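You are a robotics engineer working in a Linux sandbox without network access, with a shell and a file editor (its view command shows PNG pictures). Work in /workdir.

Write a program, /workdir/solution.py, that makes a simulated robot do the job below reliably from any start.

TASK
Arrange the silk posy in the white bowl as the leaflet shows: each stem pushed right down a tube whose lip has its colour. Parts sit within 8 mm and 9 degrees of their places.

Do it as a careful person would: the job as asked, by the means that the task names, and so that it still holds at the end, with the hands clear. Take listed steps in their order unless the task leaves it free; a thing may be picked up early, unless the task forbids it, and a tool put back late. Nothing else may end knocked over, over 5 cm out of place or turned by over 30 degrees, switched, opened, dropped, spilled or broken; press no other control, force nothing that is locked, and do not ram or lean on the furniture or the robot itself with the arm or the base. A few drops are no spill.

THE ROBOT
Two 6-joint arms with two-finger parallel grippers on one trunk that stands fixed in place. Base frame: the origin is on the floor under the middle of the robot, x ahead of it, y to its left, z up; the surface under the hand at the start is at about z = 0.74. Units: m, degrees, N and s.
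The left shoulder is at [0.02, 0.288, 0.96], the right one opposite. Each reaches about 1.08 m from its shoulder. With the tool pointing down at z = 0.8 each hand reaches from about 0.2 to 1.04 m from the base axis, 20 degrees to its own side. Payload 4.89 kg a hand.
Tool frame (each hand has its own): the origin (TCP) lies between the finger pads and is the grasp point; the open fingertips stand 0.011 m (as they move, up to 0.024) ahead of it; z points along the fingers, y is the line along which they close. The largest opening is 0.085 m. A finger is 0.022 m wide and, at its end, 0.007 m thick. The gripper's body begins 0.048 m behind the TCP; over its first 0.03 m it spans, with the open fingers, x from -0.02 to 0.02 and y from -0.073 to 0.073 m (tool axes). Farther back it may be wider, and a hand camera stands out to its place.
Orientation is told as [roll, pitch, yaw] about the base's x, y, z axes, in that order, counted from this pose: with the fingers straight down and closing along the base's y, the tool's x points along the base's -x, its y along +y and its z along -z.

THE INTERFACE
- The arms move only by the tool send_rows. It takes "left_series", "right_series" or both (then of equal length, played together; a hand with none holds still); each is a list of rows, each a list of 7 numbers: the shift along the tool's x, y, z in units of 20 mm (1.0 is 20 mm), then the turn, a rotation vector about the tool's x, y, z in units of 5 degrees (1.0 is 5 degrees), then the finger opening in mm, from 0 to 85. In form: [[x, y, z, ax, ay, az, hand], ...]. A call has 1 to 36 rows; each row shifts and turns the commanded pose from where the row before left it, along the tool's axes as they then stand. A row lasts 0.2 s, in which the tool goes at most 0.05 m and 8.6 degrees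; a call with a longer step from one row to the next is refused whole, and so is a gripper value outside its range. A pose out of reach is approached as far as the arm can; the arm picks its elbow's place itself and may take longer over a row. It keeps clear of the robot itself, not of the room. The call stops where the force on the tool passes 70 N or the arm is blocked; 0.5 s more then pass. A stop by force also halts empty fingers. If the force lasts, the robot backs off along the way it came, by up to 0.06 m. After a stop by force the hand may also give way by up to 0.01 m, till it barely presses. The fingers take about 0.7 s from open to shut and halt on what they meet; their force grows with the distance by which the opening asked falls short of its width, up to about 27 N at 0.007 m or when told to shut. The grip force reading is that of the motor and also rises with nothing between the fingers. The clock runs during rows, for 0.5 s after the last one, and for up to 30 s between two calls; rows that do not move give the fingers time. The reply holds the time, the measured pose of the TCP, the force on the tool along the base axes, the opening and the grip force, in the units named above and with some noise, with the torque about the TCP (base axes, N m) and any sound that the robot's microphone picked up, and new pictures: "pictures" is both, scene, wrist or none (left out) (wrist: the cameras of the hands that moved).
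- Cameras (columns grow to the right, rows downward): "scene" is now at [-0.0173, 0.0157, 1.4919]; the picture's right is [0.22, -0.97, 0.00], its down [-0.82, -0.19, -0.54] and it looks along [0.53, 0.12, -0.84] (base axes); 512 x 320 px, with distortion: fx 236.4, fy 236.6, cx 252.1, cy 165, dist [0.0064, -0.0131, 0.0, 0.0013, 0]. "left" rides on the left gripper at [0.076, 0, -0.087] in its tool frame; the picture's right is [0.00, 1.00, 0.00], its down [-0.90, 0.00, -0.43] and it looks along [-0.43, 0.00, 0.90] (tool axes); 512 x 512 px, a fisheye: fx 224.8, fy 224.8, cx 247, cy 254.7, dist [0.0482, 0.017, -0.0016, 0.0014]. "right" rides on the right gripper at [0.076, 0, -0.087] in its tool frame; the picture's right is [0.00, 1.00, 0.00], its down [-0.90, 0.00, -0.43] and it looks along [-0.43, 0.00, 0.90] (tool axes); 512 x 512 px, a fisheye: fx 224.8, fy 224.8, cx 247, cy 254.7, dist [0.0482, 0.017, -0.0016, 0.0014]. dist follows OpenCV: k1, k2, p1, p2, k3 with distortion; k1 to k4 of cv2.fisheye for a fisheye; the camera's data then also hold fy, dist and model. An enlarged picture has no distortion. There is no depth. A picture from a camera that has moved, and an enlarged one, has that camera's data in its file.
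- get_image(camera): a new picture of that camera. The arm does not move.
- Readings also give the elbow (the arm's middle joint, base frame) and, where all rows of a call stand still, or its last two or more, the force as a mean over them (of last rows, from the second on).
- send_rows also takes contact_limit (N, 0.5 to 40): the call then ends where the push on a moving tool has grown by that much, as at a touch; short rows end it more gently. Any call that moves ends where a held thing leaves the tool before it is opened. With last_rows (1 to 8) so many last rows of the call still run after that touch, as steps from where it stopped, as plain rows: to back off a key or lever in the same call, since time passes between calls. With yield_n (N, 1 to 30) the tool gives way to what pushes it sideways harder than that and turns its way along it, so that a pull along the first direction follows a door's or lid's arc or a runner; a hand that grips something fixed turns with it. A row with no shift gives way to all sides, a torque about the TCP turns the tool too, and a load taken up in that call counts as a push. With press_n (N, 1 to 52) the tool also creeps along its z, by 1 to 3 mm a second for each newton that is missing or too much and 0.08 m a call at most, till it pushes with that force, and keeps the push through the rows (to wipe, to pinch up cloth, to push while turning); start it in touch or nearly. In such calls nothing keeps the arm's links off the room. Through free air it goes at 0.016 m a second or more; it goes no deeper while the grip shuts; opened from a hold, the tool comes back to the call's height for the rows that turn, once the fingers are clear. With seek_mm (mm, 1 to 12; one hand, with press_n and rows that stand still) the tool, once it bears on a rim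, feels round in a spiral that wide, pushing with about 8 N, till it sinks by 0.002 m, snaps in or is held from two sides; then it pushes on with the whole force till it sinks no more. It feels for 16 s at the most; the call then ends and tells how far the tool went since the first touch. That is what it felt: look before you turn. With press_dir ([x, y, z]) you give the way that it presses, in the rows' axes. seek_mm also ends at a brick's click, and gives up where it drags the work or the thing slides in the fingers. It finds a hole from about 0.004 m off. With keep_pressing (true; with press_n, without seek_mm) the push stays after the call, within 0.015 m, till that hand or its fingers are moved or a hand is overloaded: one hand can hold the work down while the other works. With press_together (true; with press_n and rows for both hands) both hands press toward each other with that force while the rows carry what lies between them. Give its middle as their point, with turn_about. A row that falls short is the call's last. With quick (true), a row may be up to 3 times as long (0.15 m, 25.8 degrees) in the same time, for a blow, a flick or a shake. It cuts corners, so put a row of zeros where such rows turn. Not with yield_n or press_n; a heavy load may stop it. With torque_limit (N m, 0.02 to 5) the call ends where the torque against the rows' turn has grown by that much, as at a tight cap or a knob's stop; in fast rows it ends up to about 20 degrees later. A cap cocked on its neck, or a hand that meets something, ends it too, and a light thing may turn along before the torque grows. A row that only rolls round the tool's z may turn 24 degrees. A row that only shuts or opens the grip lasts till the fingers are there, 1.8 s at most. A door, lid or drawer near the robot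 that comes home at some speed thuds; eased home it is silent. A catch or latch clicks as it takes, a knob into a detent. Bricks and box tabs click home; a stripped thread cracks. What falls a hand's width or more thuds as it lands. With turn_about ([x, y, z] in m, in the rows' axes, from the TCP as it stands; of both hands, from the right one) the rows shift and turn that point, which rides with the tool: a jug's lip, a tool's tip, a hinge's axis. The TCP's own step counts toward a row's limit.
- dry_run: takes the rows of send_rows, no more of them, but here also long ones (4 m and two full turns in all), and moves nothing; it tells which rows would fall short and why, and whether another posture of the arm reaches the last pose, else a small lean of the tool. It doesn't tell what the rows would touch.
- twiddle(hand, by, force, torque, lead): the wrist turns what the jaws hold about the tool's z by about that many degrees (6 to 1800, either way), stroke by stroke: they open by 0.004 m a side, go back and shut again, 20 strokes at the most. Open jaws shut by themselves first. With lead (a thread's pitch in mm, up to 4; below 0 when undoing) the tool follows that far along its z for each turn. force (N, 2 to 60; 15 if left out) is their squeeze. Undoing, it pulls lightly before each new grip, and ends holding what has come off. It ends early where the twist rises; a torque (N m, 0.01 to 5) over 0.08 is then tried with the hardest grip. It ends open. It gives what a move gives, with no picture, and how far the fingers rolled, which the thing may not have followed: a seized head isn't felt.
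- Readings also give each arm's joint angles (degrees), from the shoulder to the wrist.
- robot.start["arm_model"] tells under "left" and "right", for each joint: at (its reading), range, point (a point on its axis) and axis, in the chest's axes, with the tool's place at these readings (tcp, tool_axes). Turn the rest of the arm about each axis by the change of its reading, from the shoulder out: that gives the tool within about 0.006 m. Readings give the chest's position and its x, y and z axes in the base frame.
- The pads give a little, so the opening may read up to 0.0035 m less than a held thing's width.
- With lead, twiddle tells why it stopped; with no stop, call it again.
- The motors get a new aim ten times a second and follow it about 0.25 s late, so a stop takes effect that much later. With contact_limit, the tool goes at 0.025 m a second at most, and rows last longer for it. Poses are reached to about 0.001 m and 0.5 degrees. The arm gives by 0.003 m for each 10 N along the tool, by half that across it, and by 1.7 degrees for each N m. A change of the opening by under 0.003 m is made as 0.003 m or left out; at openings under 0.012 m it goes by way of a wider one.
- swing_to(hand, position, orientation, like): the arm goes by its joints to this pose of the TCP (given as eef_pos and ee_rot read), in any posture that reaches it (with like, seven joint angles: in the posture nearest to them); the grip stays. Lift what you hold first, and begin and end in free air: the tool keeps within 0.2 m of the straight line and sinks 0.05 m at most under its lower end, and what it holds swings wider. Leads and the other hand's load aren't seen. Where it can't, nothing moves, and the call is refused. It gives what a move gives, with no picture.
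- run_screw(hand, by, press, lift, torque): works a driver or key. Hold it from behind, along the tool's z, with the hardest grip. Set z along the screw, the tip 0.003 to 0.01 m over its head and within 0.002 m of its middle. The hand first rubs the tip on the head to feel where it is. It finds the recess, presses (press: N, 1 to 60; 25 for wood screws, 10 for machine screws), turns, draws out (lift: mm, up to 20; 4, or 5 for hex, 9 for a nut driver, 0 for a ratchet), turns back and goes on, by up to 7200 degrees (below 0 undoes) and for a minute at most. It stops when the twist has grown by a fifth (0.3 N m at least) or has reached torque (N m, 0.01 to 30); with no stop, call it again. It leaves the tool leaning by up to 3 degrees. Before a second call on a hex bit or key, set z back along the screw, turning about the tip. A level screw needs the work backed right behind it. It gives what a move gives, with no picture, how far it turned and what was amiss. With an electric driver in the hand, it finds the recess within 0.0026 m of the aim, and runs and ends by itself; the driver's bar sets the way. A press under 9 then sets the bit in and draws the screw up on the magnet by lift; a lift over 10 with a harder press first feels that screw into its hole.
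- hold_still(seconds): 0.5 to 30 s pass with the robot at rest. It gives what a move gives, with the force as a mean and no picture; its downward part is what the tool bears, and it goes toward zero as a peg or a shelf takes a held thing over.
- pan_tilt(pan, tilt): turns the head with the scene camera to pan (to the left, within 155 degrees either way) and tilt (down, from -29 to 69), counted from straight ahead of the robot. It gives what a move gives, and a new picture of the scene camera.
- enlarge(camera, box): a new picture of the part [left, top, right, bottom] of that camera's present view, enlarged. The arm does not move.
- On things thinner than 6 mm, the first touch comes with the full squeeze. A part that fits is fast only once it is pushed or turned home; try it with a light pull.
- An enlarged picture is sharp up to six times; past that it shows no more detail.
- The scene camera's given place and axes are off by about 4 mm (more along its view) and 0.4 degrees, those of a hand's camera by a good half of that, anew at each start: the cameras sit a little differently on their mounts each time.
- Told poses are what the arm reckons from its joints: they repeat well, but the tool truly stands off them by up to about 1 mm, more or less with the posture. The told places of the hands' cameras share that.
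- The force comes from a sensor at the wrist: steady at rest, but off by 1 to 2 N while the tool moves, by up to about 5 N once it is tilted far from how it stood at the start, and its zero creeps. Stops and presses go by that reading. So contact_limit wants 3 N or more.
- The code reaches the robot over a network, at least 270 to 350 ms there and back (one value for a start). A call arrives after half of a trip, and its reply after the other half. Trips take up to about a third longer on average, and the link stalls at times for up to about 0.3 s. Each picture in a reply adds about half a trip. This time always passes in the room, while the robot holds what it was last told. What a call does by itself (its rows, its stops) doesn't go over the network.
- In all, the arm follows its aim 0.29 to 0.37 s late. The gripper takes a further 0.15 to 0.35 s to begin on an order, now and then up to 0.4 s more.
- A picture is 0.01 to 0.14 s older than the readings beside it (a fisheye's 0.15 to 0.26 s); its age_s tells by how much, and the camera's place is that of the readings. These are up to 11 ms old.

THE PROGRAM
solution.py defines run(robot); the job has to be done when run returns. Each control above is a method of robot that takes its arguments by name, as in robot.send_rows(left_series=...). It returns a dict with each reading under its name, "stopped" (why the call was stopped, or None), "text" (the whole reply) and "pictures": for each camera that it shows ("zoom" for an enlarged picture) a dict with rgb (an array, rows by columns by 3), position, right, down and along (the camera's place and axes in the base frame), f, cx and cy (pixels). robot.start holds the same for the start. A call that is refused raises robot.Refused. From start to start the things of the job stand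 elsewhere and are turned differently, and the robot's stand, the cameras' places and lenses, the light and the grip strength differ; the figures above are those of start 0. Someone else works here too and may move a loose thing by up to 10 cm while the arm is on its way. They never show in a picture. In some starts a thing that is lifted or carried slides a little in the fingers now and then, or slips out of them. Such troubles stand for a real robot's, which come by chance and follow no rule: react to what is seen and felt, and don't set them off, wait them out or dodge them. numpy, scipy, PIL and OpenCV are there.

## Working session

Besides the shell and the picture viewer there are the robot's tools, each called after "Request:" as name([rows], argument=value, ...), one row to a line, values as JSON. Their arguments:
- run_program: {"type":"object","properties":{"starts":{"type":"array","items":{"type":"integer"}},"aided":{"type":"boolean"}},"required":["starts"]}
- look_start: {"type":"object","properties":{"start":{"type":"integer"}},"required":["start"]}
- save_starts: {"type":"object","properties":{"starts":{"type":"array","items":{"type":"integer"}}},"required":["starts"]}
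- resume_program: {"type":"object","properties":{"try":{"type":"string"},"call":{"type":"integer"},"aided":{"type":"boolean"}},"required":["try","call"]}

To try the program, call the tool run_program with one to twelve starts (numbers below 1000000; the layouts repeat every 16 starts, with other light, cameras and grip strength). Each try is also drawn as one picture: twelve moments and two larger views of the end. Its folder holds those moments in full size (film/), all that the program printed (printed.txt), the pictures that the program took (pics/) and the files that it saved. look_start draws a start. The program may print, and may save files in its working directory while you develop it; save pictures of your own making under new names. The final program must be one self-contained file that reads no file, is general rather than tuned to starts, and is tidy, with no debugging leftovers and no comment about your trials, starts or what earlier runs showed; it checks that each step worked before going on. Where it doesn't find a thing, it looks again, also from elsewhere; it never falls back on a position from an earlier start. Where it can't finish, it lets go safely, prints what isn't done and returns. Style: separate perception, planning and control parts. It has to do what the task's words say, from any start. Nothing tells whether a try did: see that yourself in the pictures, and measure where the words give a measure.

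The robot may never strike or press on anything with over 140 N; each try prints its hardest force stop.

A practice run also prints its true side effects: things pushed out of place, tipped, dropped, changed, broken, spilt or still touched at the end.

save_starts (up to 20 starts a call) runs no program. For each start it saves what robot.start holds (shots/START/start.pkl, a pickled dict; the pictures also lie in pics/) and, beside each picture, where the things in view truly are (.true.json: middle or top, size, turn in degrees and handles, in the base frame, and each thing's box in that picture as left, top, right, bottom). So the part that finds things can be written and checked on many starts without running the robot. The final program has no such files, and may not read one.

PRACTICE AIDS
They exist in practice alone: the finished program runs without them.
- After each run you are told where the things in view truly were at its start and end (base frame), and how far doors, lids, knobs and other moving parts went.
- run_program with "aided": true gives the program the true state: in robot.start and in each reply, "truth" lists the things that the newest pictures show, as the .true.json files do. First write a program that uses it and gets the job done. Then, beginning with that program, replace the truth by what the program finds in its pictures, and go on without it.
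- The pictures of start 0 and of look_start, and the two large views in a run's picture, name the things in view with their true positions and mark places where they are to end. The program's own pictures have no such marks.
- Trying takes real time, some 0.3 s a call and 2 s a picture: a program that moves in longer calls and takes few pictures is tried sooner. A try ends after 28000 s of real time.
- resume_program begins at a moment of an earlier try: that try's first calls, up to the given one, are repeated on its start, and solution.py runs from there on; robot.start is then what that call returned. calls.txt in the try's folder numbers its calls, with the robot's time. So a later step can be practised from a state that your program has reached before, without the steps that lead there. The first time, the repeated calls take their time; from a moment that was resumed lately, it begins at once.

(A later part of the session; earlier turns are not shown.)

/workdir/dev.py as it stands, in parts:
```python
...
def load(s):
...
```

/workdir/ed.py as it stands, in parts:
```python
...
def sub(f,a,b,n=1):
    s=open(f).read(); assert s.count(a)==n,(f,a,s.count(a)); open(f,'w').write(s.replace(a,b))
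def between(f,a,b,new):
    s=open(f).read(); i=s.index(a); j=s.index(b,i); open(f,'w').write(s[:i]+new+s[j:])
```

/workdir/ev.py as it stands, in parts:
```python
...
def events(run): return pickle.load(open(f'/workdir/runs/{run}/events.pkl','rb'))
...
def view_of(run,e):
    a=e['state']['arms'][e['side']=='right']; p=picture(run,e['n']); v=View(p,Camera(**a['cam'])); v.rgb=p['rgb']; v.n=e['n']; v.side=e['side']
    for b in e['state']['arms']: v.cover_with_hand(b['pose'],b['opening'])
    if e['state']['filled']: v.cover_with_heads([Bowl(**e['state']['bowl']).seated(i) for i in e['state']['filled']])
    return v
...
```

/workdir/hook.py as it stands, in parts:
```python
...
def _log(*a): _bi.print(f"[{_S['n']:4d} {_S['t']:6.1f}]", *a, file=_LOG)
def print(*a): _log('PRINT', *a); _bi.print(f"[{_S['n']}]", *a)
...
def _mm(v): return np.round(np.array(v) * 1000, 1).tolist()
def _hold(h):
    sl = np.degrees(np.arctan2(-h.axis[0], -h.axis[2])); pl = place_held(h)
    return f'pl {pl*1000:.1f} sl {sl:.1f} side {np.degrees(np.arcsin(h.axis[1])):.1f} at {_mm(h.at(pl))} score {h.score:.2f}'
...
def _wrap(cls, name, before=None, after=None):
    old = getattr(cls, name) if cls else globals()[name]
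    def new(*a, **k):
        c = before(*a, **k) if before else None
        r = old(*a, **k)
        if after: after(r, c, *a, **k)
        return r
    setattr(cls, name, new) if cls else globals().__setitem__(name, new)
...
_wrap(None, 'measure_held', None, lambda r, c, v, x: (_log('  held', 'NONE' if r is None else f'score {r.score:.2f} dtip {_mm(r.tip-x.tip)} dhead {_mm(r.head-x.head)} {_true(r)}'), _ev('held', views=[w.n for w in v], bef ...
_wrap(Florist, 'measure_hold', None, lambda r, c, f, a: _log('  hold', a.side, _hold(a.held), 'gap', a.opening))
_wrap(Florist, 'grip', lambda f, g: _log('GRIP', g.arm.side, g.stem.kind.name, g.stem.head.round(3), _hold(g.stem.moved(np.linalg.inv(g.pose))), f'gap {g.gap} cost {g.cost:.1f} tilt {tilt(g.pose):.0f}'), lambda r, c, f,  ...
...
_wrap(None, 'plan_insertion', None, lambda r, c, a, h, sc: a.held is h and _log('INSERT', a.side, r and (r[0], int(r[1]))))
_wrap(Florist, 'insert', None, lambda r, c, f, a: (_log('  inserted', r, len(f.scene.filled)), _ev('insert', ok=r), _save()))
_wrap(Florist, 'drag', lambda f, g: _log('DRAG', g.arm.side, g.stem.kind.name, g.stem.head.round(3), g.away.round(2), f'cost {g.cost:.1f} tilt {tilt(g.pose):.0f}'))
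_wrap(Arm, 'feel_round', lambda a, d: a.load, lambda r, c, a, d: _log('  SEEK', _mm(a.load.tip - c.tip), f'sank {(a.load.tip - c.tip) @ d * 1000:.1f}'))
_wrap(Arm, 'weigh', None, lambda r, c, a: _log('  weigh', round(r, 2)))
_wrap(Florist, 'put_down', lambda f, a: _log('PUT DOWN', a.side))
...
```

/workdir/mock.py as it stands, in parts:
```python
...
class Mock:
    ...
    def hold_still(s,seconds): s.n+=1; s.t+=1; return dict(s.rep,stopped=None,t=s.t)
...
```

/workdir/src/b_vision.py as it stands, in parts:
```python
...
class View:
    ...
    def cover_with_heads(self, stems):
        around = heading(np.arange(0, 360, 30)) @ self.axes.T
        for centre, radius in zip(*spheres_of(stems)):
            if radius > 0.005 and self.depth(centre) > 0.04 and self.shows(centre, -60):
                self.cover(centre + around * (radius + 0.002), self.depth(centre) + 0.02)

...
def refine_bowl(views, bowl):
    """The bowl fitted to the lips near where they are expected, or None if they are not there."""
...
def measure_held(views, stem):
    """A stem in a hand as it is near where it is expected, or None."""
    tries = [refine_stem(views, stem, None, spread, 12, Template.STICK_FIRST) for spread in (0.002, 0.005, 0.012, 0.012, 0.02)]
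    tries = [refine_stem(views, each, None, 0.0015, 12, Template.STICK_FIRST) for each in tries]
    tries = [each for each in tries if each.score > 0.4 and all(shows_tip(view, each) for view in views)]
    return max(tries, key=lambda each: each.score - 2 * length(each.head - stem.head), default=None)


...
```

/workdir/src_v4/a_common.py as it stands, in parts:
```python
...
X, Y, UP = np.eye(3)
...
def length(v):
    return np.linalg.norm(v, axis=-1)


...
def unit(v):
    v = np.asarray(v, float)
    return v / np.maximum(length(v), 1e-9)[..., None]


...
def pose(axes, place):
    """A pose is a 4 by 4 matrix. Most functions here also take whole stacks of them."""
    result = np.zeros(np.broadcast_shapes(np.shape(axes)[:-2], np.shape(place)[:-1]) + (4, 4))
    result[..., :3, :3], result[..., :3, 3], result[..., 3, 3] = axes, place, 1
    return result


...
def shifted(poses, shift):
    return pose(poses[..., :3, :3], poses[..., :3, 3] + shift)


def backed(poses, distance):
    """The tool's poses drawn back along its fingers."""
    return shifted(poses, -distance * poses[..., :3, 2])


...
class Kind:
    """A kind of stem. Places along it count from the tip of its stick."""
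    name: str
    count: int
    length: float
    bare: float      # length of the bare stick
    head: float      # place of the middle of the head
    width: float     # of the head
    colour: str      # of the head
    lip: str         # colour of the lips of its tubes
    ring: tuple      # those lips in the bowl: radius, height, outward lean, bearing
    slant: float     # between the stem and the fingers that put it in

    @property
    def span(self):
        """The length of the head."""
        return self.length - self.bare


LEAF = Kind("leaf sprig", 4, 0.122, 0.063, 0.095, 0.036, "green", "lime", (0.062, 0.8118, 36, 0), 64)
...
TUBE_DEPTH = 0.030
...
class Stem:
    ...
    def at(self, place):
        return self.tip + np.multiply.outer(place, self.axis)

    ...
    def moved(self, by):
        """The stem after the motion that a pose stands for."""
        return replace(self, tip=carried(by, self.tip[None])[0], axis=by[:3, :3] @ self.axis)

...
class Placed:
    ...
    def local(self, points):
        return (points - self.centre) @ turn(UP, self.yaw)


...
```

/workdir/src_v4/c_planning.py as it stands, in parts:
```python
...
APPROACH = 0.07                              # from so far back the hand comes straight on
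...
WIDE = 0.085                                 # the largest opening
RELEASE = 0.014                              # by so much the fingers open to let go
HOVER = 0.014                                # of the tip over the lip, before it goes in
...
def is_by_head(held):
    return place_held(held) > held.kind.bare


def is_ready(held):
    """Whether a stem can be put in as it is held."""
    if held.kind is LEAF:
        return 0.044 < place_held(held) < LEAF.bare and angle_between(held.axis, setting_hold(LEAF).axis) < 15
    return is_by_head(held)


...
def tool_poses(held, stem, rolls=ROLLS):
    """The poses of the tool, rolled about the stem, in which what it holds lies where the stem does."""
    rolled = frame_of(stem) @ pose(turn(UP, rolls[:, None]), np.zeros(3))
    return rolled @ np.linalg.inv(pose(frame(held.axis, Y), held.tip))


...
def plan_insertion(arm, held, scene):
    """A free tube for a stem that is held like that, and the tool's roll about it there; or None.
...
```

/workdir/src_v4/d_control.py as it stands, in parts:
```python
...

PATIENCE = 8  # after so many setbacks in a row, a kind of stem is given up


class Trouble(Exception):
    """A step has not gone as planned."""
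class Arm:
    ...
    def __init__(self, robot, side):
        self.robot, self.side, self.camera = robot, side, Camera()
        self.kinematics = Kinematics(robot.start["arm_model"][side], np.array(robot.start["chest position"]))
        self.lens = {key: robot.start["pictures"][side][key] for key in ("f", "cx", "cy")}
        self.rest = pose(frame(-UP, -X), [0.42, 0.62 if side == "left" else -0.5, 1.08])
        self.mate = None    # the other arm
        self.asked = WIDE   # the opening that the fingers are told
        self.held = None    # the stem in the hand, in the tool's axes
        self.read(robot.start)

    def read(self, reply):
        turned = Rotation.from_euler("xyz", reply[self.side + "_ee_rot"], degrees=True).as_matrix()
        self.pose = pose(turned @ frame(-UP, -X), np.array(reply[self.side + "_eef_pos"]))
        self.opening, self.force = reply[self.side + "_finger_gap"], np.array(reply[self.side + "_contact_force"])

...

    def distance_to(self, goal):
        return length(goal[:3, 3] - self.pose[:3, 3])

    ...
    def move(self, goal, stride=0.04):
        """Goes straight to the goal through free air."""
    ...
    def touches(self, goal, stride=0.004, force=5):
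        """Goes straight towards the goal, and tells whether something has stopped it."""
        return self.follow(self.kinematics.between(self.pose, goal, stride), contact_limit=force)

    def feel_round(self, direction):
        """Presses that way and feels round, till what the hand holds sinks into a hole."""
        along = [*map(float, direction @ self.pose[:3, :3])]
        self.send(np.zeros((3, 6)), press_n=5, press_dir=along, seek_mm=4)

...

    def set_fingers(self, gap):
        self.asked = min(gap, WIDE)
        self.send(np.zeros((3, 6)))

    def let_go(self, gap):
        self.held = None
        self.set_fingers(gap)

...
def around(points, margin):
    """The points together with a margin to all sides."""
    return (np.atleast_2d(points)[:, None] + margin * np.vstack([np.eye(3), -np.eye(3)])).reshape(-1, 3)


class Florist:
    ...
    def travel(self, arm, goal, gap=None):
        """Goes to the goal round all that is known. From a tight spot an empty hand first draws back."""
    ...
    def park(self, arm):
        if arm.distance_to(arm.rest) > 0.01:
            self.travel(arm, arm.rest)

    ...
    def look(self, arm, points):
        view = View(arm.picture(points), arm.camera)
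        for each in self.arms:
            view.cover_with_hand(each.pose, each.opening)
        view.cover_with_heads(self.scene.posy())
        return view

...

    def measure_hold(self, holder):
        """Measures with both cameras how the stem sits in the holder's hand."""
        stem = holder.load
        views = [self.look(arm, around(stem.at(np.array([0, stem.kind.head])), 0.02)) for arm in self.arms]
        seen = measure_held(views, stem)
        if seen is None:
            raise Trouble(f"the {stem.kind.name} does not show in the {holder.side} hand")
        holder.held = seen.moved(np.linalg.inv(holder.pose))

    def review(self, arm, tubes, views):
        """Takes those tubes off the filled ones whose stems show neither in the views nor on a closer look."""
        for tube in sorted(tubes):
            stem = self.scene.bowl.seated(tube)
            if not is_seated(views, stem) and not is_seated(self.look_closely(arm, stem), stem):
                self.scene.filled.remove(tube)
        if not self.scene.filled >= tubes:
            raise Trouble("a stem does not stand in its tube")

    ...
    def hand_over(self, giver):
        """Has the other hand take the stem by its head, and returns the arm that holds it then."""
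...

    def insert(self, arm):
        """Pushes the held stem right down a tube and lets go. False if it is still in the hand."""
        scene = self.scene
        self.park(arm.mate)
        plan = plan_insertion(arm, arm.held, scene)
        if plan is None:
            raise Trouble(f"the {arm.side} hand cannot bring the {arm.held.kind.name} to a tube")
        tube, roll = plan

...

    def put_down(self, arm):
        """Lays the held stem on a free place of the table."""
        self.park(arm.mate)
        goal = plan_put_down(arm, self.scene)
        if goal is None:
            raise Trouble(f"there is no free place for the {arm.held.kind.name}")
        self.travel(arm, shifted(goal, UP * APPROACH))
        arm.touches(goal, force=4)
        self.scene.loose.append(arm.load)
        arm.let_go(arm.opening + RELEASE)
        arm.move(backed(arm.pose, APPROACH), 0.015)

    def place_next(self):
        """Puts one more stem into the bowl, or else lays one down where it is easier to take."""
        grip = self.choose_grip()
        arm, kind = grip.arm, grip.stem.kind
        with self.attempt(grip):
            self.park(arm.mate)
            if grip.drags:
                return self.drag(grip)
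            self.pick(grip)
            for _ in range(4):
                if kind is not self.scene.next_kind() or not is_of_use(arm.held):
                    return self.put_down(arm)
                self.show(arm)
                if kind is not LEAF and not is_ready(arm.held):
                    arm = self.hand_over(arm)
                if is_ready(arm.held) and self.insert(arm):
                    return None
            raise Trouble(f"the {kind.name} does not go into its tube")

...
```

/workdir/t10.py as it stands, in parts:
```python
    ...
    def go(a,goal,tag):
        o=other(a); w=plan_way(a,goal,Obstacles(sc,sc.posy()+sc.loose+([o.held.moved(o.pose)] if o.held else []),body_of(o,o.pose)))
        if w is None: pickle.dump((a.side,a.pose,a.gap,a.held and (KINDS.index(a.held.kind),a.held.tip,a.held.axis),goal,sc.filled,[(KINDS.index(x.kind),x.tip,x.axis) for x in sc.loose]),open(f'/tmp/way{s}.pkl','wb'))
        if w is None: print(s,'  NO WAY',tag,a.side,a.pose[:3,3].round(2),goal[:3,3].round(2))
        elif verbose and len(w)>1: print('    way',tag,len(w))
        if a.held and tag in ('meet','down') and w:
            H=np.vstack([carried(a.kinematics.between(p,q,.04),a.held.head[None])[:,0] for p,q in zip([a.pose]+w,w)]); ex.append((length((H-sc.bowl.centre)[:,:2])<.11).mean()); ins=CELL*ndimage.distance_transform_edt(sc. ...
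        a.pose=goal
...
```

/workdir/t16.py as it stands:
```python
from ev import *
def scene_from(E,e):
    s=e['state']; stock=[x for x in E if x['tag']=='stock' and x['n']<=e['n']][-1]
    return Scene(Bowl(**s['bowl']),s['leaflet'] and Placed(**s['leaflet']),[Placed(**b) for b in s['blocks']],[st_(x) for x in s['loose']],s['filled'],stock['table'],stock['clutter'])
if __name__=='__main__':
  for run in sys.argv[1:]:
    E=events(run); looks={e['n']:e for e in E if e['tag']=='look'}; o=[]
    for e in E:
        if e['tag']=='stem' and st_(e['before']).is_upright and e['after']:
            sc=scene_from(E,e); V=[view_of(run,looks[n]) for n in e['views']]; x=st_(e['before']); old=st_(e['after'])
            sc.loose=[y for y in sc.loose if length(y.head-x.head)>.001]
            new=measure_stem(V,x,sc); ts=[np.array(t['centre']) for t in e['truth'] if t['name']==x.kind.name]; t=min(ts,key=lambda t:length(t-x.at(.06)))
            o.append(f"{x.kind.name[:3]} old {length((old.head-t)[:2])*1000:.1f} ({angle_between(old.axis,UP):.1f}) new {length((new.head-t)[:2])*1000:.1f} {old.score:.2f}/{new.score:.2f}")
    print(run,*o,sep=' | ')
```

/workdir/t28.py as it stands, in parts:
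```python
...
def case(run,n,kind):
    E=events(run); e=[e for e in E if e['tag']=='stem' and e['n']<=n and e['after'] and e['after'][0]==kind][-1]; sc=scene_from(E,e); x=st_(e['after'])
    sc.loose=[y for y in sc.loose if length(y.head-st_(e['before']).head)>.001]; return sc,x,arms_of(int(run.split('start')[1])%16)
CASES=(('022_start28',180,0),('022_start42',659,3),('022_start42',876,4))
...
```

```bash
cd /workdir && cat ed.py t28.py xbase.py mkx.py; cat mock.py | head -80; ls runs | tail -30
```

```text
import re
A,B,C,D=['/workdir/src/'+x for x in ('a_common.py','b_vision.py','c_planning.py','d_control.py')]
def sub(f,a,b,n=1):
    s=open(f).read(); assert s.count(a)==n,(f,a,s.count(a)); open(f,'w').write(s.replace(a,b))
def between(f,a,b,new):
    s=open(f).read(); i=s.index(a); j=s.index(b,i); open(f,'w').write(s[:i]+new+s[j:])
from t16 import *
import t10
def case(run,n,kind):
    E=events(run); e=[e for e in E if e['tag']=='stem' and e['n']<=n and e['after'] and e['after'][0]==kind][-1]; sc=scene_from(E,e); x=st_(e['after'])
    sc.loose=[y for y in sc.loose if length(y.head-st_(e['before']).head)>.001]; return sc,x,arms_of(int(run.split('start')[1])%16)
CASES=(('022_start28',180,0),('022_start42',659,3),('022_start42',876,4))
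if __name__=='__main__':
  for c in CASES:
    sc,x,A=case(*c); b=min(sc.blocks,key=lambda b:length(b.centre-x.head)); print(c,x.head.round(3),'dist to block',((np.abs(b.local(x.at(np.array([0,x.kind.bare-.013,x.kind.head])))[:,:2]).max(1)-BLOCK_HALF)*1000).round(1))
    arm=A[0]; poses,gaps,costs=grip_table(x.kind); poses=frame_of(x)@poses
    lowest=(poses[:,2,3]+0.0245*poses[:,2,2]-0.011*np.abs(poses[:,2,0])-(gaps/2+0.007)*np.abs(poses[:,2,1]))
    keep=(tilt(poses)<55)&(lowest>TABLE+.0005)&(np.abs(poses[:,:3,1]@x.axis)<.5); poses,gaps,costs=poses[keep],gaps[keep],costs[keep]; st=arm.kinematics.strain(poses)+(tilt(poses)/45)**2
    fixed=Obstacles(sc,sc.posy()+[o for o in sc.loose if o.is_upright],parked_mate(arm)); R=[]
    for i in np.where(np.isfinite(st))[0]:
        R.append((fixed.room_for_hand(poses[i],gaps[i],APPROACH),fixed.room_for_arm(arm,poses[i],gaps[i],APPROACH),i))
    for h,a,i in sorted(R,key=lambda r:-min(r[0],.0035)+.0002*(costs[r[2]]+st[r[2]]))[:6]:
        g=Grip(arm,x,poses[i],gaps[i],costs[i]); g.away,lv=plan_way_out(g,fixed,Obstacles(sc,sc.loose,solid=False)); print('   ',t10.desc(g),f'strain {st[i]:.1f} hand {h*1000:.1f} arm {a*1000:.1f} leave {lv:.1f}')
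import numpy as np, cv2
from scipy.spatial.transform import Rotation
class H:
    def __init__(s,robot,side,gap): s.r=robot; s.side=side; s.gap=gap; s.read(robot.start)
    def read(s,r):
        s.rep=r; s.R=Rotation.from_euler('xyz',r[s.side+'_ee_rot'],degrees=True).as_matrix()@np.diag([-1,1,-1.]); s.p=np.array(r[s.side+'_eef_pos']); s.f=np.array(r[s.side+'_contact_force'])
    def go(s,d,n=1,tag='',still=1,**k):
        p0=s.p; row=[*map(float,s.R.T@np.array(d)/n/.02),0,0,0,s.gap]
        s.read(s.r.send_rows(**{s.side+'_series':[row]*n+[[0]*6+[s.gap]]*still},**k)); t=s.rep['text']
        extra=t[t.find('head pan'):].split('truth')[0].split(']',1)[-1].strip().replace('\n',' ')[:260]
        print(tag,'moved',((s.p-p0)*1000).round(1),'F',s.f,s.rep[s.side+'_finger_gap'],extra)
    def truth(s,name,near):
        r=s.r.get_image(camera=s.side); t=min([t for t in r['truth'] if t['name']==name],key=lambda t:np.linalg.norm(np.array(t['centre'][:2])-near)); print('  ',t['centre'],t['yaw'],t.get('tilt'))
def goto(h,R,p,n=4,tag='',**k):
    rv=Rotation.from_matrix(h.R.T@R).as_rotvec(degrees=True)/n; rows=[]; Rc=h.R; d=(np.array(p)-h.p)/n
    for i in range(n): rows.append([*map(float,Rc.T@d/.02),*map(float,rv/5),h.gap]); Rc=Rc@Rotation.from_rotvec(rv,degrees=True).as_matrix()
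    h.read(h.r.send_rows(**{h.side+'_series':rows+[[0]*6+[h.gap]]},**k)); print(tag,'left',((np.array(p)-h.p)*1000).round(1),h.f,h.rep[h.side+'_finger_gap'],h.rep['stopped'])
def unit(v): v=np.array(v,float); return v/np.linalg.norm(v)
from t21 import *
import re
run,n=sys.argv[1],int(sys.argv[2]); body=open(sys.argv[3]).read()
E=events(run)
e,a=[(e,a) for e,a in above_looks(run) if e['n']<=n][-1]
tube=[int(re.search(r'\((\d+),',l).group(1)) for l in open(f'runs/{run}/dev.txt') if 'INSERT' in l and '(' in l and int(l[1:5])<=n][-1]
b=Bowl(**[x for x in E if x['n']>e['n']][0]['state']['bowl']); lip,ax=b.tube(tube)
open('solution.py','w').write(open('xbase.py').read()+f"\nSIDE={e['side']!r}; TIP=np.array({st_(a['held']).tip.tolist()}); LIP=np.array({lip.tolist()}); AX=np.array({ax.tolist()})\n"+body)
print(e['n'],e['side'],tube,lip)
import dev
from dev import *
class Mock:
    class Refused(Exception): pass
    def __init__(s,n):
        s.start=pickle.load(open(f'/workdir/shots/{n}/start.pkl','rb')); s.rep={k:v for k,v in s.start.items() if k.startswith(('left','right'))}; s.t=0; s.n=0; s.gap={'left':.085,'right':.085}
    def send_rows(s,**k):
        s.n+=1; side='left' if 'left_series' in k else 'right'; rows=np.array(k[side+'_series']); a=s.F.arms[side=='right']; P=a.pose.copy(); stopped=None
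        assert len(rows)<=36 and length(rows[:,:3]).max()*.02<=.05 and length(rows[:,3:6]).max()*5<=8.6 and 0<=rows[0,6]<=85,rows
        for r in rows:
            P=P@pose(Rotation.from_rotvec(r[3:6]*5,degrees=True).as_matrix(),r[:3]*.02); s.t+=.2 if 'contact_limit' not in k else max(.2,length(r[:3])*.02/.025)
            if a.held and 'contact_limit' in k and min(length(a.held.moved(P).tip-s.F.scene.bowl.seated(i).tip) for i in range(17))<.001: stopped='touch'; break
        s.t+=.8; s.rep[side+'_eef_pos']=P[:3,3].round(4); s.rep[side+'_ee_rot']=Rotation.from_matrix(P[:3,:3]@np.diag([-1,1,-1.])).as_euler('xyz',degrees=True).round(1)
        g=rows[0,6]/1000
        if g>0: s.gap[side]=g
        elif not a.held and s.gap[side]>0.005: s.gap[side]=.0044 if s.gap[side]<.021 else s.grip.stem.kind.width
        s.rep[side+'_finger_gap']=s.gap[side]; return dict(s.rep,stopped=stopped,t=s.t)
    def hold_still(s,seconds): s.n+=1; s.t+=1; return dict(s.rep,stopped=None,t=s.t)
    def enlarge(s,camera,box):
        s.n+=1; s.t+=.5; assert 0<=min(box) and max(box)<=512,box
        a=s.F.arms[camera=='right']; R=a.pose[:3,:3]@CAMERA_AXES
        return dict(pictures=dict(zoom=dict(rgb=np.zeros((512,512,3),np.uint8),position=carried(a.pose,CAMERA_PLACE[None])[0],right=R[:,0],down=R[:,1],along=R[:,2],f=400,cx=256,cy=400)))
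def go(n):
    m=Mock(n); F=m.F=Florist(m); sc,d=scene_of(n); t0=time.time(); first=[1]
    def stock():
        F.survey()
        if first: vars(F.scene).update(vars(sc)); F.calibrated=True; first.pop()
    F.take_stock=stock; old=F.reach
    def grip(g): m.grip=g; return old(g)
    F.reach=grip
    dev.measure_stem=lambda v,x,sc:x; dev.measure_held=lambda v,x:x; dev.refine_bowl=lambda v,b:b; dev.colour_cast=lambda p:np.zeros(2); dev.has_shifted=lambda *a:False; dev.is_seated=lambda *a:True
    r=F.arrange(); F.withdraw(); print(n,r,'filled',len(F.scene.filled),'robot t',round(m.t),'calls',m.n,'cpu',round(time.time()-t0))
if __name__=='__main__':
    for n in map(int,sys.argv[1:]): go(n)
016_start29
017_start17
018_start16
018_start19
018_start20
018_start21
018_start22
018_start28
018_start30
018_start31
019_start28
020_start28
021_start30
022_start28
022_start30
022_start31
022_start33
022_start34
022_start39
022_start42
022_start43
023_start33
024_start43
025_start43
026_start43
027_start43
028_start43
029_start28
030_start28
031_start28
```

```bash
cd /workdir && cat > t30.py <<'E'
import re,glob,collections
# gap change between last hold measurement and the end of a successful/failed insertion, by-head holds
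ok=collections.Counter(); bad=collections.Counter()
for f in glob.glob('runs/02[2]_start*/dev.txt')+glob.glob('runs/018_start*/dev.txt')+glob.glob('runs/016_start*/dev.txt'):
    g0=g1=None; head=False
    for l in open(f):
        m=re.search(r'hold \w+ pl (\S+).* gap (\S+)',l)
        if m: g0=float(m[2]); head=g0>0.008; g1=None
        m=re.search(r'feel \w+ (True|False) .* (\S+)$',l)
        if m: g1=float(m[2])
        m=re.search(r'inserted (True|False)',l)
        if m and g0 and g1 is not None:
            (ok if m[1]=='True' else bad)[('stick' if not head else 'lav' if g0<0.02 else 'rose', min(abs(round((g1-g0)*1e4)),6))]+=1
print(sorted(ok.items())); print(sorted(bad.items()))
E
python3 t30.py
```

```text
[(('lav', 0), 82), (('lav', 3), 1), (('lav', 4), 5), (('lav', 5), 3), (('lav', 6), 4), (('rose', 0), 183), (('rose', 2), 1), (('rose', 3), 4), (('rose', 4), 3), (('rose', 5), 3), (('rose', 6), 9), (('stick', 0), 90), (('stick', 3), 3), (('stick', 6), 2)]
[(('rose', 0), 4), (('rose', 2), 1), (('rose', 3), 2), (('rose', 4), 2), (('rose', 5), 2), (('rose', 6), 5), (('stick', 0), 37), (('stick', 4), 1)]
```

```bash
cd /workdir && cp -r src src_v5 && cat > e1.py <<'E'
from ed import *
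sub(D,'''        self.held = None    # the stem in the hand, in the tool's axes
        self.read(robot.start)
''','''        self.held = None    # the stem in the hand, in the tool's axes
        self.noted = None   # the opening at which that was measured
        self.read(robot.start)
''')
sub(D,'''    def distance_to(self, goal):''','''    @property
    def knows_hold(self):
        """Whether the hold is as it was measured. The fingers move a little when a stem slides in them."""
        return self.noted is not None and abs(self.opening - self.noted) < 0.00015

    def distance_to(self, goal):''')
between(D,'''    def feel_round(self, direction):''','''    def set_fingers(self, gap):''','''    def settle(self):
        """Waits till both arms are at rest, and reads them."""
        reply = self.robot.hold_still(seconds=0.5)
        self.read(reply)
        self.mate.read(reply)

    def weigh(self):
        """The downward force on the hand at rest."""
        self.settle()
        return -self.force[2]

''')
sub(D,'''        self.asked = min(gap, WIDE)
        self.send''','''        self.asked, self.noted = min(gap, WIDE), None
        self.send''')
between(D,'''    def measure_hold(self, holder):''','''    def review(self, arm''','''    def measure_hold(self, holder):
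        """Measures with both cameras how the stem sits in the holder's hand, if it shows in this pose."""
        holder.settle()
        stem = holder.load
        views = [self.look(arm, around(stem.at(np.array([0, stem.kind.head])), 0.02)) for arm in self.arms]
        if seen := measure_held(views, stem):
            holder.held, holder.noted = seen.moved(np.linalg.inv(holder.pose)), holder.opening
        else:
            holder.noted = None
            holder.kinematics.failures.append(holder.pose)

''')
between(D,'''    def insert(self, arm):''','''    def put_down(self, arm):''','''    def insert(self, arm, aside):
        """Pushes the held stem right down a tube, aiming that far beside its middle, and lets go.
        False if it is still in the hand."""
        scene = self.scene
        self.park(arm.mate)
        plan = plan_insertion(arm, arm.held, scene)
        if plan is None:
            raise Trouble(f"the {arm.side} hand cannot bring the {arm.held.kind.name} to a tube")
        tube, roll = plan

        def at_depth(depth):
            seated = scene.bowl.seated(tube)
            home = tool_poses(arm.held, seated, np.array([roll]))[0]
            return shifted(home, seated.axis * (TUBE_DEPTH - depth) + aside * unit(np.cross(home[:3, 1], seated.axis)))

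        above = shifted(at_depth(-HOVER), 0.04 * UP)
        self.travel(arm, above)
        arm.settle()
        if not arm.knows_hold:
            return False
        view = self.look(arm, around(scene.bowl.centre + 0.07 * UP, 0.07))
        view.cover_with_heads([arm.load])
        bowl = refine_bowl([view], scene.bowl)
        if bowl is None:
            raise Trouble("the bowl is no longer where it was")
        scene.bowl = bowl
        if arm.touches(at_depth(-HOVER), 0.005) or not self.push_home(arm, at_depth(0), bowl.seated(tube)):
            arm.move(at_depth(-HOVER), 0.004)
            arm.move(above, 0.015)
            return False
        arm.let_go(arm.opening + RELEASE)
        scene.filled.add(tube)
        arm.move(backed(arm.pose, APPROACH), 0.01)
        self.review(arm, {tube}, [self.look(arm, around(bowl.seated(tube).ends, 0.03))])
        return True

    def push_home(self, arm, aim, seated):
        """Pushes the stem into its tube, in line with that pose, and tells whether it has met the bottom.
        A stick that is held firmly draws the hand into line where it touches, and is pushed on from there."""
        def short_by(tool):
            return (arm.held.moved(tool).tip - seated.tip) @ seated.axis

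        def in_line(short):
            return shifted(aim, seated.axis * (short - short_by(aim)))

        arm.move(in_line(TUBE_DEPTH + 0.005), 0.003)
        for _ in range(1 if is_by_head(arm.held) else 3):
            if not arm.knows_hold or not (arm.touches(in_line(0.006), 0.002, 7) or arm.touches(in_line(-0.007), 0.001, 5)):
                break
            if short_by(arm.pose) < 0.004:
                return short_by(arm.pose) > -0.0035 and (arm.knows_hold or not is_by_head(arm.held))
            aim = arm.pose
        return False

''')
sub(D,'''            for _ in range(4):
                if kind is not''','''            for aside in AIMS:
                if kind is not''')
sub(D,'''                if kind is not LEAF and not is_ready(arm.held):
                    arm = self.hand_over(arm)
                if is_ready(arm.held) and self.insert(arm):
''','''                if arm.knows_hold and kind is not LEAF and not is_ready(arm.held):
                    arm = self.hand_over(arm)
                if arm.knows_hold and is_ready(arm.held) and self.insert(arm, aside):
''')
sub(D,'''a kind of stem is given up
''','''a kind of stem is given up
AIMS = (0, 0, 0.002, -0.002, 0, 0)  # how far beside a tube's middle the tries with one stem aim
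''')
H='/workdir/hook.py'
sub(H,'''_wrap(Arm, 'feel_round', lambda a, d: a.load, lambda r, c, a, d: _log('  SEEK', _mm(a.load.tip - c.tip), f'sank {(a.load.tip - c.tip) @ d * 1000:.1f}'))
''','')
sub(H,'''lambda r, c, f, a: (_log('  inserted', r, len(f.scene.filled))''','''lambda r, c, f, a, o: (_log('  inserted', r, len(f.scene.filled), 'aside', o, 'gap', a.opening)''')
sub(H,'''_hold(a.held), 'gap', a.opening))''','''_hold(a.held), 'gap', a.opening, '' if a.knows_hold else 'UNKNOWN'))''')
E
python3 e1.py && grep -n "^def \|^class \|^import\|^from" dev.py t16.py t10.py | head -40; grep -c . runs/022_start30/dev.txt; grep -n "feel\|inserted\|hold \|SEEK\|INSERT" runs/022_start30/dev.txt | sed -n 1,70p | cut -c1-150
```

```text
dev.py:1:import glob,pickle,time,sys
dev.py:3:def load(s):
dev.py:13:def loadc(s):
dev.py:19:def draw(v,stems,scale=1):
dev.py:28:def scene_of(s):
dev.py:33:def topmap(sc,wood=None,k=600):
dev.py:44:class FakeArm:
dev.py:48:def arms_of(s):
t16.py:1:from ev import *
t16.py:2:def scene_from(E,e):
t10.py:1:from dev import *
t10.py:2:import dev
t10.py:3:def desc(g):
t10.py:6:def sim(s,verbose=False):
386
7:[  54  118.7]   feel right False left 1.2  [0.3, -0.2, 0.3] 0.0205
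9:[  56  123.5]   feel right False left 1.4 tip off 1.3 [-0.6, -0.6, -1.0] 0.0046
12:[  60  134.5]   feel right False left 0.8 tip off 0.4 [-0.2, -0.1, -0.5] 0.0046
16:[  75  169.8]   feel left False left 0.9  [-0.1, 0.1, 0.3] 0.0099
18:[  77  174.5]   feel left False left 0.5 tip off 0.6 [0.2, 0.0, -0.3] 0.0046
21:[  81  190.1]   feel left False left 0.9 tip off 0.5 [0.2, -0.9, 0.2] 0.0046
26:[  95  221.2]   feel right False left 0.2  [0.1, 0.8, 0.6] 0.0201
28:[  97  226.2]   feel right False left 0.6 tip off 0.3 [0.3, 0.4, -0.1] 0.0046
31:[ 103  238.4]   hold right pl 52.1 sl 64.5 side -1.5 at [-3.5, -1.9, 19.4] score 0.74 gap 0.0046
32:[ 104  244.7] INSERT right (0, 180)
34:[ 107  253.3]   feel right False left 0.3 tip off 0.2 [0.0, -2.2, 0.8] 0.0046
36:[ 109  259.5]   feel right False left 0.3 tip off 0.4 [1.4, -2.2, -0.2] 0.0046
37:[ 111  264.2]   feel right True left 5.7 tip off 0.9 [1.3, -2.7, 0.0] 0.0046
38:[ 114  268.6]   inserted True 1
42:[ 130  302.0]   feel right False left 0.1  [-0.1, 0.8, 0.0] 0.0201
44:[ 132  306.7]   feel right False left 0.3 tip off 0.1 [-0.5, 1.6, 0.2] 0.0046
47:[ 138  318.9]   hold right pl 54.3 sl 64.0 side -1.7 at [-3.3, -2.2, 19.0] score 0.75 gap 0.0046
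48:[ 139  324.9] INSERT right (3, 180)
50:[ 144  337.9]   feel right False left 0.3 tip off 0.2 [-0.2, 0.3, 1.4] 0.0046
52:[ 146  343.8]   feel right False left 0.8 tip off 0.6 [-3.0, -3.0, 2.1] 0.0046
53:[ 148  348.4]   feel right True left 6.0 tip off 0.2 [-3.3, -1.8, 1.3] 0.0046
54:[ 151  353.0]   inserted True 2
58:[ 163  381.5]   feel left False left 0.5  [1.2, -1.1, 0.4] 0.0201
60:[ 165  386.3]   feel left False left 0.4 tip off 0.2 [0.6, -1.4, -0.9] 0.0046
63:[ 171  403.1]   hold left pl 50.0 sl 64.4 side 0.0 at [-2.6, -0.1, 17.4] score 0.72 gap 0.0046
64:[ 172  409.4] INSERT left (1, 180)
66:[ 175  419.6]   feel left False left 0.6 tip off 0.6 [1.1, 0.1, 0.4] 0.0046
68:[ 178  424.9]   feel left True left 21.1 tip off 0.3 [1.0, 0.3, -0.2] 0.0046
70:[ 179  431.9]   SEEK [0.4, -16.3, -21.1] sank 26.6
71:[ 182  436.6]   inserted True 3
77:[ 194  462.6]   feel left False left 0.3  [0.7, 0.1, 0.2] 0.0201
79:[ 196  467.3]   feel left False left 0.4 tip off 0.1 [0.2, 0.1, -0.5] 0.0046
82:[ 201  486.6]   feel left False left 1.0 tip off 0.5 [0.5, -0.8, 0.0] 0.0046
86:[ 215  515.9]   feel left False left 0.9  [0.8, 0.6, 0.4] 0.0144
88:[ 217  520.5]   feel left False left 0.9 tip off 0.8 [1.1, 0.8, 0.4] 0.0046
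91:[ 223  532.8]   hold left pl 51.3 sl 63.7 side -0.5 at [-2.7, -0.2, 17.5] score 0.73 gap 0.0046
92:[ 224  539.1] INSERT left (2, 190)
94:[ 229  547.9]   feel left False left 0.3 tip off 0.1 [-1.3, 0.4, -0.8] 0.0046
96:[ 232  554.8]   feel left True left 4.0 tip off 0.8 [2.4, 0.5, -0.1] 0.0046
98:[ 233  561.7]   SEEK [4.6, 0.4, -6.5] sank 7.9
99:[ 236  566.3]   inserted True 4
103:[ 247  593.7]   feel right False left 0.9  [-1.2, -5.4, -1.7] 0.0357
105:[ 249  598.6]   feel right False left 1.0 tip off 1.0 [-1.0, -5.7, -2.4] 0.016
108:[ 255  613.9]   hold right pl 92.4 sl 37.3 side 0.0 at [0.5, -0.2, 11.6] score 0.82 gap 0.016
109:[ 256  619.8] INSERT right (7, 180)
111:[ 261  629.8]   feel right False left 0.7 tip off 0.3 [-0.4, -0.8, 0.1] 0.016
113:[ 263  635.9]   feel right False left 0.7 tip off 1.2 [-1.9, -3.3, 1.4] 0.016
114:[ 265  639.6]   feel right True left 8.6 tip off 1.2 [-0.1, -2.3, -0.3] 0.016
115:[ 268  644.1]   inserted True 5
119:[ 279  671.7]   feel left False left 1.3  [0.2, 0.7, 0.9] 0.0353
121:[ 281  676.4]   feel left False left 0.7 tip off 0.3 [-0.6, 1.5, -0.4] 0.0156
124:[ 287  688.1]   hold left pl 92.1 sl 37.6 side -0.4 at [2.4, 0.1, 10.2] score 0.86 gap 0.0156
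125:[ 288  694.4] INSERT left (4, 180)
127:[ 293  704.5]   feel left False left 0.3 tip off 0.2 [0.4, 0.1, 0.4] 0.0152
129:[ 295  710.4]   feel left False left 0.5 tip off 0.6 [-0.2, 0.7, 1.0] 0.0152
130:[ 297  714.5]   feel left True left 7.4 tip off 0.7 [0.8, 0.9, 0.1] 0.0152
131:[ 300  719.2]   inserted True 6
135:[ 311  745.1]   feel right False left 0.5  [-1.6, -2.4, -1.2] 0.0357
137:[ 313  750.0]   feel right False left 0.6 tip off 0.5 [-1.3, -2.3, -1.2] 0.016
140:[ 319  766.6]   hold right pl 91.9 sl 37.3 side -0.4 at [-0.0, 0.1, 12.0] score 0.82 gap 0.016
141:[ 320  772.5] INSERT right (6, 200)
143:[ 323  778.6]   feel right False left 0.8 tip off 1.0 [-0.2, -0.9, 1.3] 0.016
145:[ 325  784.6]   feel right False left 0.7 tip off 1.0 [-2.9, -3.1, -0.3] 0.016
146:[ 327  788.2]   feel right True left 9.6 tip off 0.6 [-2.5, -1.6, 0.2] 0.016
147:[ 330  792.9]   inserted True 7
151:[ 343  821.1]   feel left False left 0.6  [-1.5, -1.1, -1.2] 0.035
153:[ 345  826.0]   feel left False left 0.4 tip off 0.3 [-2.0, -1.5, -2.0] 0.016
156:[ 351  842.6]   hold left pl 92.8 sl 39.2 side -0.2 at [2.0, -0.2, 10.3] score 0.83 gap 0.016
157:[ 352  848.9] INSERT left (5, 180)
159:[ 355  854.9]   feel left False left 0.3 tip off 0.4 [0.7, -0.3, -0.4] 0.016
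```

```bash
cd /workdir && export OMP_NUM_THREADS=1 && cat > e2.py <<'E'
from ed import *
sub(D,'''AIMS = (0, 0, 0.002, -0.002, 0, 0)  # how far beside a tube's middle the tries with one stem aim
''','''AIMS = (0, 0.002, -0.002, 0, 0.003, -0.003)  # how far beside a tube's middle a stem is aimed, miss by miss
''')
sub(D,'''            for aside in AIMS:
''','''            misses = 0
            for _ in AIMS:
''')
sub(D,'''                if arm.knows_hold and is_ready(arm.held) and self.insert(arm, aside):
                    return None
''','''                if arm.knows_hold and is_ready(arm.held):
                    if self.insert(arm, AIMS[misses]):
                        return None
                    misses += arm.knows_hold
''')
between(D,'''        arm.move(in_line(TUBE_DEPTH + 0.005), 0.003)''','''    def put_down(self''','''        arm.move(in_line(TUBE_DEPTH + 0.005), 0.003)
        short = np.inf
        while arm.knows_hold and (arm.touches(in_line(0.006), 0.002, 7) or arm.touches(in_line(-0.007), 0.001, 5)):
            aim, before, short = arm.pose, short, short_by(arm.pose)
            if short < 0.004:
                return short > -0.0035 and (arm.knows_hold or not is_by_head(arm.held))
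            if is_by_head(arm.held) or short > before - 0.002:
                break
        return False

''')
E
python3 e2.py; cat t10.py | head -30; python3 t28.py; grep -n "DRAG\|stem leaf\|feel" runs/022_start28/dev.txt | sed -n 20,60p | cut -c1-170
```

```text
from dev import *
import dev
def desc(g):
    h=g.stem.moved(np.linalg.inv(g.pose)); sl=np.degrees(np.arctan2(-h.axis[0],-h.axis[2])); pl=-h.tip[0]/h.axis[0]; d=h.tip[2]+pl*h.axis[2]
    return f'{"H" if is_by_head(h) else "s"} cost {g.cost:.1f} pl {pl*1000:.0f} sl {sl:.0f} d {d*1000:.1f} gap {g.gap*1000:.0f} tilt {tilt(g.pose):.0f} lift {angle_between(g.away,UP):.0f}'
def sim(s,verbose=False):
    sc,d=scene_of(s); A=arms_of(s); t0=time.time(); worst=0; tl=[]; ex=[]; ed=[]
    def other(a): return A[1-A.index(a)]
    def go(a,goal,tag):
        o=other(a); w=plan_way(a,goal,Obstacles(sc,sc.posy()+sc.loose+([o.held.moved(o.pose)] if o.held else []),body_of(o,o.pose)))
        if w is None: pickle.dump((a.side,a.pose,a.gap,a.held and (KINDS.index(a.held.kind),a.held.tip,a.held.axis),goal,sc.filled,[(KINDS.index(x.kind),x.tip,x.axis) for x in sc.loose]),open(f'/tmp/way{s}.pkl','wb'))
        if w is None: print(s,'  NO WAY',tag,a.side,a.pose[:3,3].round(2),goal[:3,3].round(2))
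        elif verbose and len(w)>1: print('    way',tag,len(w))
        if a.held and tag in ('meet','down') and w:
            H=np.vstack([carried(a.kinematics.between(p,q,.04),a.held.head[None])[:,0] for p,q in zip([a.pose]+w,w)]); ex.append((length((H-sc.bowl.centre)[:,:2])<.11).mean()); ins=CELL*ndimage.distance_transform_edt(sc.table)[cell_of(H)]; ed.append((ins<.03).mean())
        a.pose=goal
    for n in range(26):
        if not sc.next_kind(): break
        t1=time.time(); g=plan_job(A,sc); worst=max(worst,time.time()-t1)
        if g is None: print(s,'  STUCK',sc.next_kind().name,[x.head.round(3) for x in sc.loose if x.kind is sc.next_kind()]); break
        if g.drags: print(s,'DRAG',g.stem.kind.name,g.stem.head.round(3),g.arm.side,round(g.cost,1),g.away.round(2),tilt(g.pose).round()); g.stem.tip=g.stem.tip+DRAG*g.away; continue
        a=g.arm; b=other(a); st=g.stem; aside=st.kind is not sc.next_kind() or not is_of_use(st.moved(np.linalg.inv(g.pose)))
        if verbose or g.cost>6: print(s,'aside' if aside else 'take',st.kind.name,st.head.round(3),a.side,desc(g))
        go(b,b.rest,'park'); a.gap=g.gap; go(a,backed(g.pose,APPROACH),'pick')
        a.held=st.moved(np.linalg.inv(g.pose)); sc.loose.remove(st); a.pose=shifted(g.pose,g.away*LIFT); a.gap=st.kind.width if is_by_head(a.held) else .004
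        if not aside:
            m=plan_meeting(a,sc)
            if m is None: print(s,'  NO MEETING',desc(g)); aside=True
            else:
                go(a,m[0],'meet'); b.gap=WIDE; go(b,m[1],'view')
('022_start28', 180, 0) [0.381 0.359 0.755] dist to block [ 3.  11.1 18.4]
    s cost 9.1 pl 50 sl -82 d 22.0 gap 10 tilt 30 lift 0 strain 0.9 hand -3.4 arm -3.4 leave 0.0
    s cost 8.9 pl 50 sl 82 d 22.0 gap 10 tilt 30 lift 0 strain 1.3 hand -3.4 arm -3.4 leave 0.0
    s cost 5.7 pl 50 sl -82 d 20.5 gap 10 tilt 20 lift 0 strain 0.4 hand -5.9 arm -5.9 leave 0.0
    s cost 9.1 pl 50 sl -82 d 22.0 gap 10 tilt 20 lift 0 strain 0.4 hand -5.4 arm -5.4 leave 0.0
    s cost 9.1 pl 50 sl -94 d 22.0 gap 10 tilt 23 lift 0 strain 0.5 hand -6.2 arm -6.2 leave 0.0
    s cost 8.9 pl 50 sl 94 d 22.0 gap 10 tilt 23 lift 0 strain 1.3 hand -6.2 arm -6.2 leave 0.0
('022_start42', 659, 3) [0.403 0.486 0.759] dist to block [12.7 15.9 17.4]
    s cost 3.0 pl 90 sl 82 d 20.5 gap 10 tilt 10 lift 0 strain 0.9 hand -1.1 arm -1.1 leave 0.2
    s cost 3.4 pl 90 sl -82 d 20.5 gap 10 tilt 10 lift 0 strain 0.9 hand -1.1 arm -1.1 leave 0.2
    s cost 2.6 pl 90 sl 82 d 18.5 gap 10 tilt 10 lift 0 strain 0.9 hand -1.4 arm -1.4 leave 0.2
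    s cost 2.6 pl 80 sl 82 d 20.5 gap 10 tilt 10 lift 0 strain 1.0 hand -1.4 arm -1.4 leave 0.2
    s cost 3.0 pl 90 sl -82 d 18.5 gap 10 tilt 10 lift 0 strain 0.9 hand -1.4 arm -1.4 leave 0.2
    s cost 3.0 pl 80 sl -82 d 20.5 gap 10 tilt 10 lift 0 strain 1.0 hand -1.4 arm -1.4 leave 0.2
('022_start42', 876, 4) [0.473 0.3   0.762] dist to block [14.5 20.4 28. ]
    s cost 3.0 pl 105 sl -82 d 18.5 gap 10 tilt 10 lift 0 strain 0.1 hand -0.6 arm -0.6 leave 0.0
    s cost 5.5 pl 105 sl -70 d 18.5 gap 10 tilt 16 lift 0 strain 0.2 hand -0.3 arm -0.3 leave 0.0
    s cost 3.4 pl 105 sl -82 d 20.5 gap 10 tilt 10 lift 0 strain 0.1 hand -0.8 arm -0.8 leave 0.0
    s cost 5.0 pl 95 sl -70 d 18.5 gap 10 tilt 13 lift 0 strain 0.2 hand -0.5 arm -0.5 leave 0.0
    s cost 5.4 pl 95 sl -70 d 20.5 gap 10 tilt 13 lift 0 strain 0.2 hand -0.4 arm -0.4 leave 0.0
    s cost 4.7 pl 95 sl -70 d 16.0 gap 10 tilt 13 lift 0 strain 0.2 hand -0.6 arm -0.6 leave 0.0
56:[ 147  348.4]   feel right False left 0.9 tip off 0.2 [-0.2, 0.8, 1.5] 0.0046
58:[ 150  354.0]   feel right True left 21.9 tip off 0.8 [-0.9, 0.6, 0.8] 0.0046
62:[ 162  387.5]   stem leaf sprig [0.378 0.358 0.758] score 0.82 dtip [3.5, 0.4, -1.8] dhead [3.4, 1.1, -1.7] z [2.7, 16.7] truth-me [-0.1, 0.2, 2.3] along 0.4
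67:[ 166  396.5]   feel left False left 0.7  [-0.4, 0.2, -0.1] 0.0199
69:[ 168  401.3]   feel left False left 0.9 tip off 0.2 [-0.2, 0.3, -0.8] 0.0049
72:[ 172  412.7]   feel left False left 1.8 tip off 1.6 [0.2, -0.4, -0.5] 0.0049
73:[ 180  427.2]   stem leaf sprig [0.381 0.359 0.757] score 0.81 dtip [0.3, -0.2, -0.4] dhead [0.1, -0.2, -1.4] z [2.3, 15.3] truth-me [-0.3, 0.4, 3.4] along 0.7
75:[ 180  427.2] DRAG left leaf sprig [0.381 0.359 0.755] [-0.17 -0.98  0.  ] cost 8.4 tilt 30
76:[ 183  438.6]   feel left False left 1.0  [0.7, 0.2, -0.1] 0.0752
78:[ 185  443.4]   feel left True left 14.0  [0.1, 1.3, -0.6] 0.0451
79:[ 197  465.7]   stem leaf sprig [0.378 0.342 0.755] score 0.70 dtip [2.9, 21.7, 0.0] dhead [4.8, 13.0, 0.2] z [2.3, 15.5] truth-me [-0.3, 0.5, 3.2] along 0.6
81:[ 197  465.7] DRAG left leaf sprig [0.383 0.355 0.755] [-0.17 -0.98  0.  ] cost 8.7 tilt 30
82:[ 200  477.1]   feel left False left 1.6  [0.7, 1.4, -0.4] 0.0752
84:[ 202  481.2]   feel left True left 11.4  [0.5, 1.2, -0.5] 0.0448
85:[ 210  494.9]   stem leaf sprig [0.38  0.338 0.755] score 0.79 dtip [0.3, 21.3, 0.0] dhead [4.5, 9.1, 0.7] z [2.3, 16.2] truth-me [-0.3, 0.3, 2.8] along 0.5
87:[ 210  494.9] DRAG left leaf sprig [0.384 0.347 0.756] [-0.17 -0.98  0.  ] cost 8.5 tilt 20
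88:[ 213  507.4]   feel left False left 0.9  [0.0, 0.2, -0.2] 0.0752
90:[ 215  511.8]   feel left True left 12.9  [1.1, 1.5, 3.7] 0.0455
94:[ 227  538.5]   feel left False left 0.7  [0.1, 0.1, 0.0] 0.0199
96:[ 229  543.5]   feel left False left 0.9 tip off 0.8 [0.2, 0.1, -0.5] 0.0046
99:[ 233  558.8]   feel left False left 0.9 tip off 1.0 [-0.4, -0.1, 0.2] 0.0046
103:[ 246  588.0]   feel left False left 0.5  [-0.6, 0.6, -0.4] 0.0347
105:[ 248  592.9]   feel left False left 0.4 tip off 0.4 [-0.7, 0.7, -1.1] 0.015
108:[ 253  612.1]   feel left False left 1.4 tip off 1.1 [0.7, 0.6, -0.3] 0.015
109:[ 262  634.2]   stem leaf sprig [0.381 0.33  0.756] score 0.84 dtip [0.8, 13.3, 1.1] dhead [3.9, 6.9, 2.5] z [3.4, 18.7] truth-me [2.0, 1.3, 0.8] along -2.2
112:[ 267  652.8]   feel left False left 0.7  [0.4, 0.1, 0.6] 0.0101
114:[ 269  657.7]   feel left False left 0.8 tip off 0.3 [0.5, -0.2, -0.7] 0.0046
120:[ 279  683.0]   feel left False left 0.7 tip off 1.0 [-1.1, 0.2, -0.5] 0.0046
122:[ 281  689.1]   feel left False left 0.5 tip off 0.6 [-2.5, 0.0, -1.4] 0.0046
123:[ 283  693.6]   feel left True left 6.9 tip off 0.3 [-1.5, 0.2, -0.1] 0.0046
128:[ 298  722.4]   feel left False left 0.7  [-0.2, 0.2, 0.2] 0.0196
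130:[ 300  727.1]   feel left False left 0.4 tip off 0.3 [-0.6, -0.3, -0.4] 0.0046
135:[ 309  747.6]   feel right False left 1.4  [1.0, 2.1, 0.6] 0.0364
141:[ 321  772.6]   feel right False left 0.4 tip off 0.8 [1.0, 1.1, 0.4] 0.0161
143:[ 323  778.9]   feel right False left 0.8 tip off 0.7 [1.0, 1.4, 1.6] 0.0161
144:[ 325  783.2]   feel right True left 7.3 tip off 0.4 [1.7, 0.2, 1.7] 0.0161
149:[ 340  811.1]   feel right False left 0.3  [0.1, 2.2, 1.9] 0.0343
151:[ 342  815.9]   feel right False left 0.6 tip off 0.6 [0.1, 3.1, 1.1] 0.0157
157:[ 354  847.4]   feel right False left 1.2 tip off 0.9 [0.4, 2.0, 1.2] 0.0157
159:[ 356  853.5]   feel right False left 0.8 tip off 0.7 [0.9, 2.6, 1.1] 0.0157
160:[ 358  857.7]   feel right True left 9.4 tip off 0.5 [1.0, 2.4, 0.7] 0.0157
```

```bash
cd /workdir && export OMP_NUM_THREADS=1 && cat ev.py | head -30; cat > t31.py <<'E'
from t28 import *
ims=[]
for run,n,k in CASES:
    E=events(run); e=[e for e in E if e['tag']=='stem' and e['n']<=n and e['after'] and e['after'][0]==k][-1]
    l=[x for x in E if x['tag']=='look' and x['n']==e['views'][0]][0]
    v=view_of(run,l); ims.append(v.rgb if hasattr(v,'rgb') else v)
    sc,x,A=case(run,n,k); b=min(sc.blocks,key=lambda b:length(b.centre-x.head)); print(b,(b.local(x.ends)*1000).round(0), [ (round(bb.x,3),round(bb.y,3)) for bb in sc.blocks])
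cv2.imwrite('/tmp/cases.png',np.hstack(ims)[...,::-1])
E
python3 t31.py
```

```text
from dev import *
import json
def events(run): return pickle.load(open(f'/workdir/runs/{run}/events.pkl','rb'))
@cache
def picmap(run):
    import os
    calls=[int(l.split()[0]) for l in open(f'/workdir/runs/{run}/calls.txt') if 'enlarge' in l]
    pics=sorted(int(f.split('_')[0]) for f in os.listdir(f'/workdir/runs/{run}/pics') if f.endswith('zoom.png'))
    assert len(calls)==len(pics),(len(calls),len(pics))
    return dict(zip(calls,pics))
def picture(run,n):
    n=picmap(run)[n]
    d=json.load(open(f'/workdir/runs/{run}/pics/{n:03d}_zoom.json')); d['rgb']=cv2.imread(f'/workdir/runs/{run}/pics/{n:03d}_zoom.png')[...,::-1].copy(); return d
def st_(x): return x and Stem(KINDS[x[0]],x[1],x[2],x[3])
def view_of(run,e):
    a=e['state']['arms'][e['side']=='right']; p=picture(run,e['n']); v=View(p,Camera(**a['cam'])); v.rgb=p['rgb']; v.n=e['n']; v.side=e['side']
    for b in e['state']['arms']: v.cover_with_hand(b['pose'],b['opening'])
    if e['state']['filled']: v.cover_with_heads([Bowl(**e['state']['bowl']).seated(i) for i in e['state']['filled']])
    return v
def sheet(ims,cols,out,size=None):
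    ims=[cv2.resize(i,(size,size),interpolation=cv2.INTER_AREA) if size else i for i in ims]
    while len(ims)%cols: ims.append(ims[0]*0)
    cv2.imwrite(out,np.vstack([np.hstack(ims[i:i+cols]) for i in range(0,len(ims),cols)]))
def gam(im,g=.7): return (255*(im/255.)**g).astype(np.uint8)
Placed(x=np.float64(0.4625632613061984), y=np.float64(0.46830931036234613), yaw=np.float64(-0.23109278945918982)) [[  12.  -94.    2.]
 [-107. -114.   19.]] [(np.float64(0.463), np.float64(-0.122)), (np.float64(0.463), np.float64(0.468))]
Placed(x=np.float64(0.511322797282346), y=np.float64(0.4194063426626105), yaw=np.float64(-0.020747930634705106)) [[-104.  -63.    2.]
 [-109.   81.   21.]] [(np.float64(0.511), np.float64(0.419)), (np.float64(0.513), np.float64(-0.171))]
Placed(x=np.float64(0.511322797282346), y=np.float64(0.4194063426626105), yaw=np.float64(-0.020747930634705106)) [[ 105.  -93.    3.]
 [ -52. -122.   24.]] [(np.float64(0.511), np.float64(0.419)), (np.float64(0.513), np.float64(-0.171))]
```

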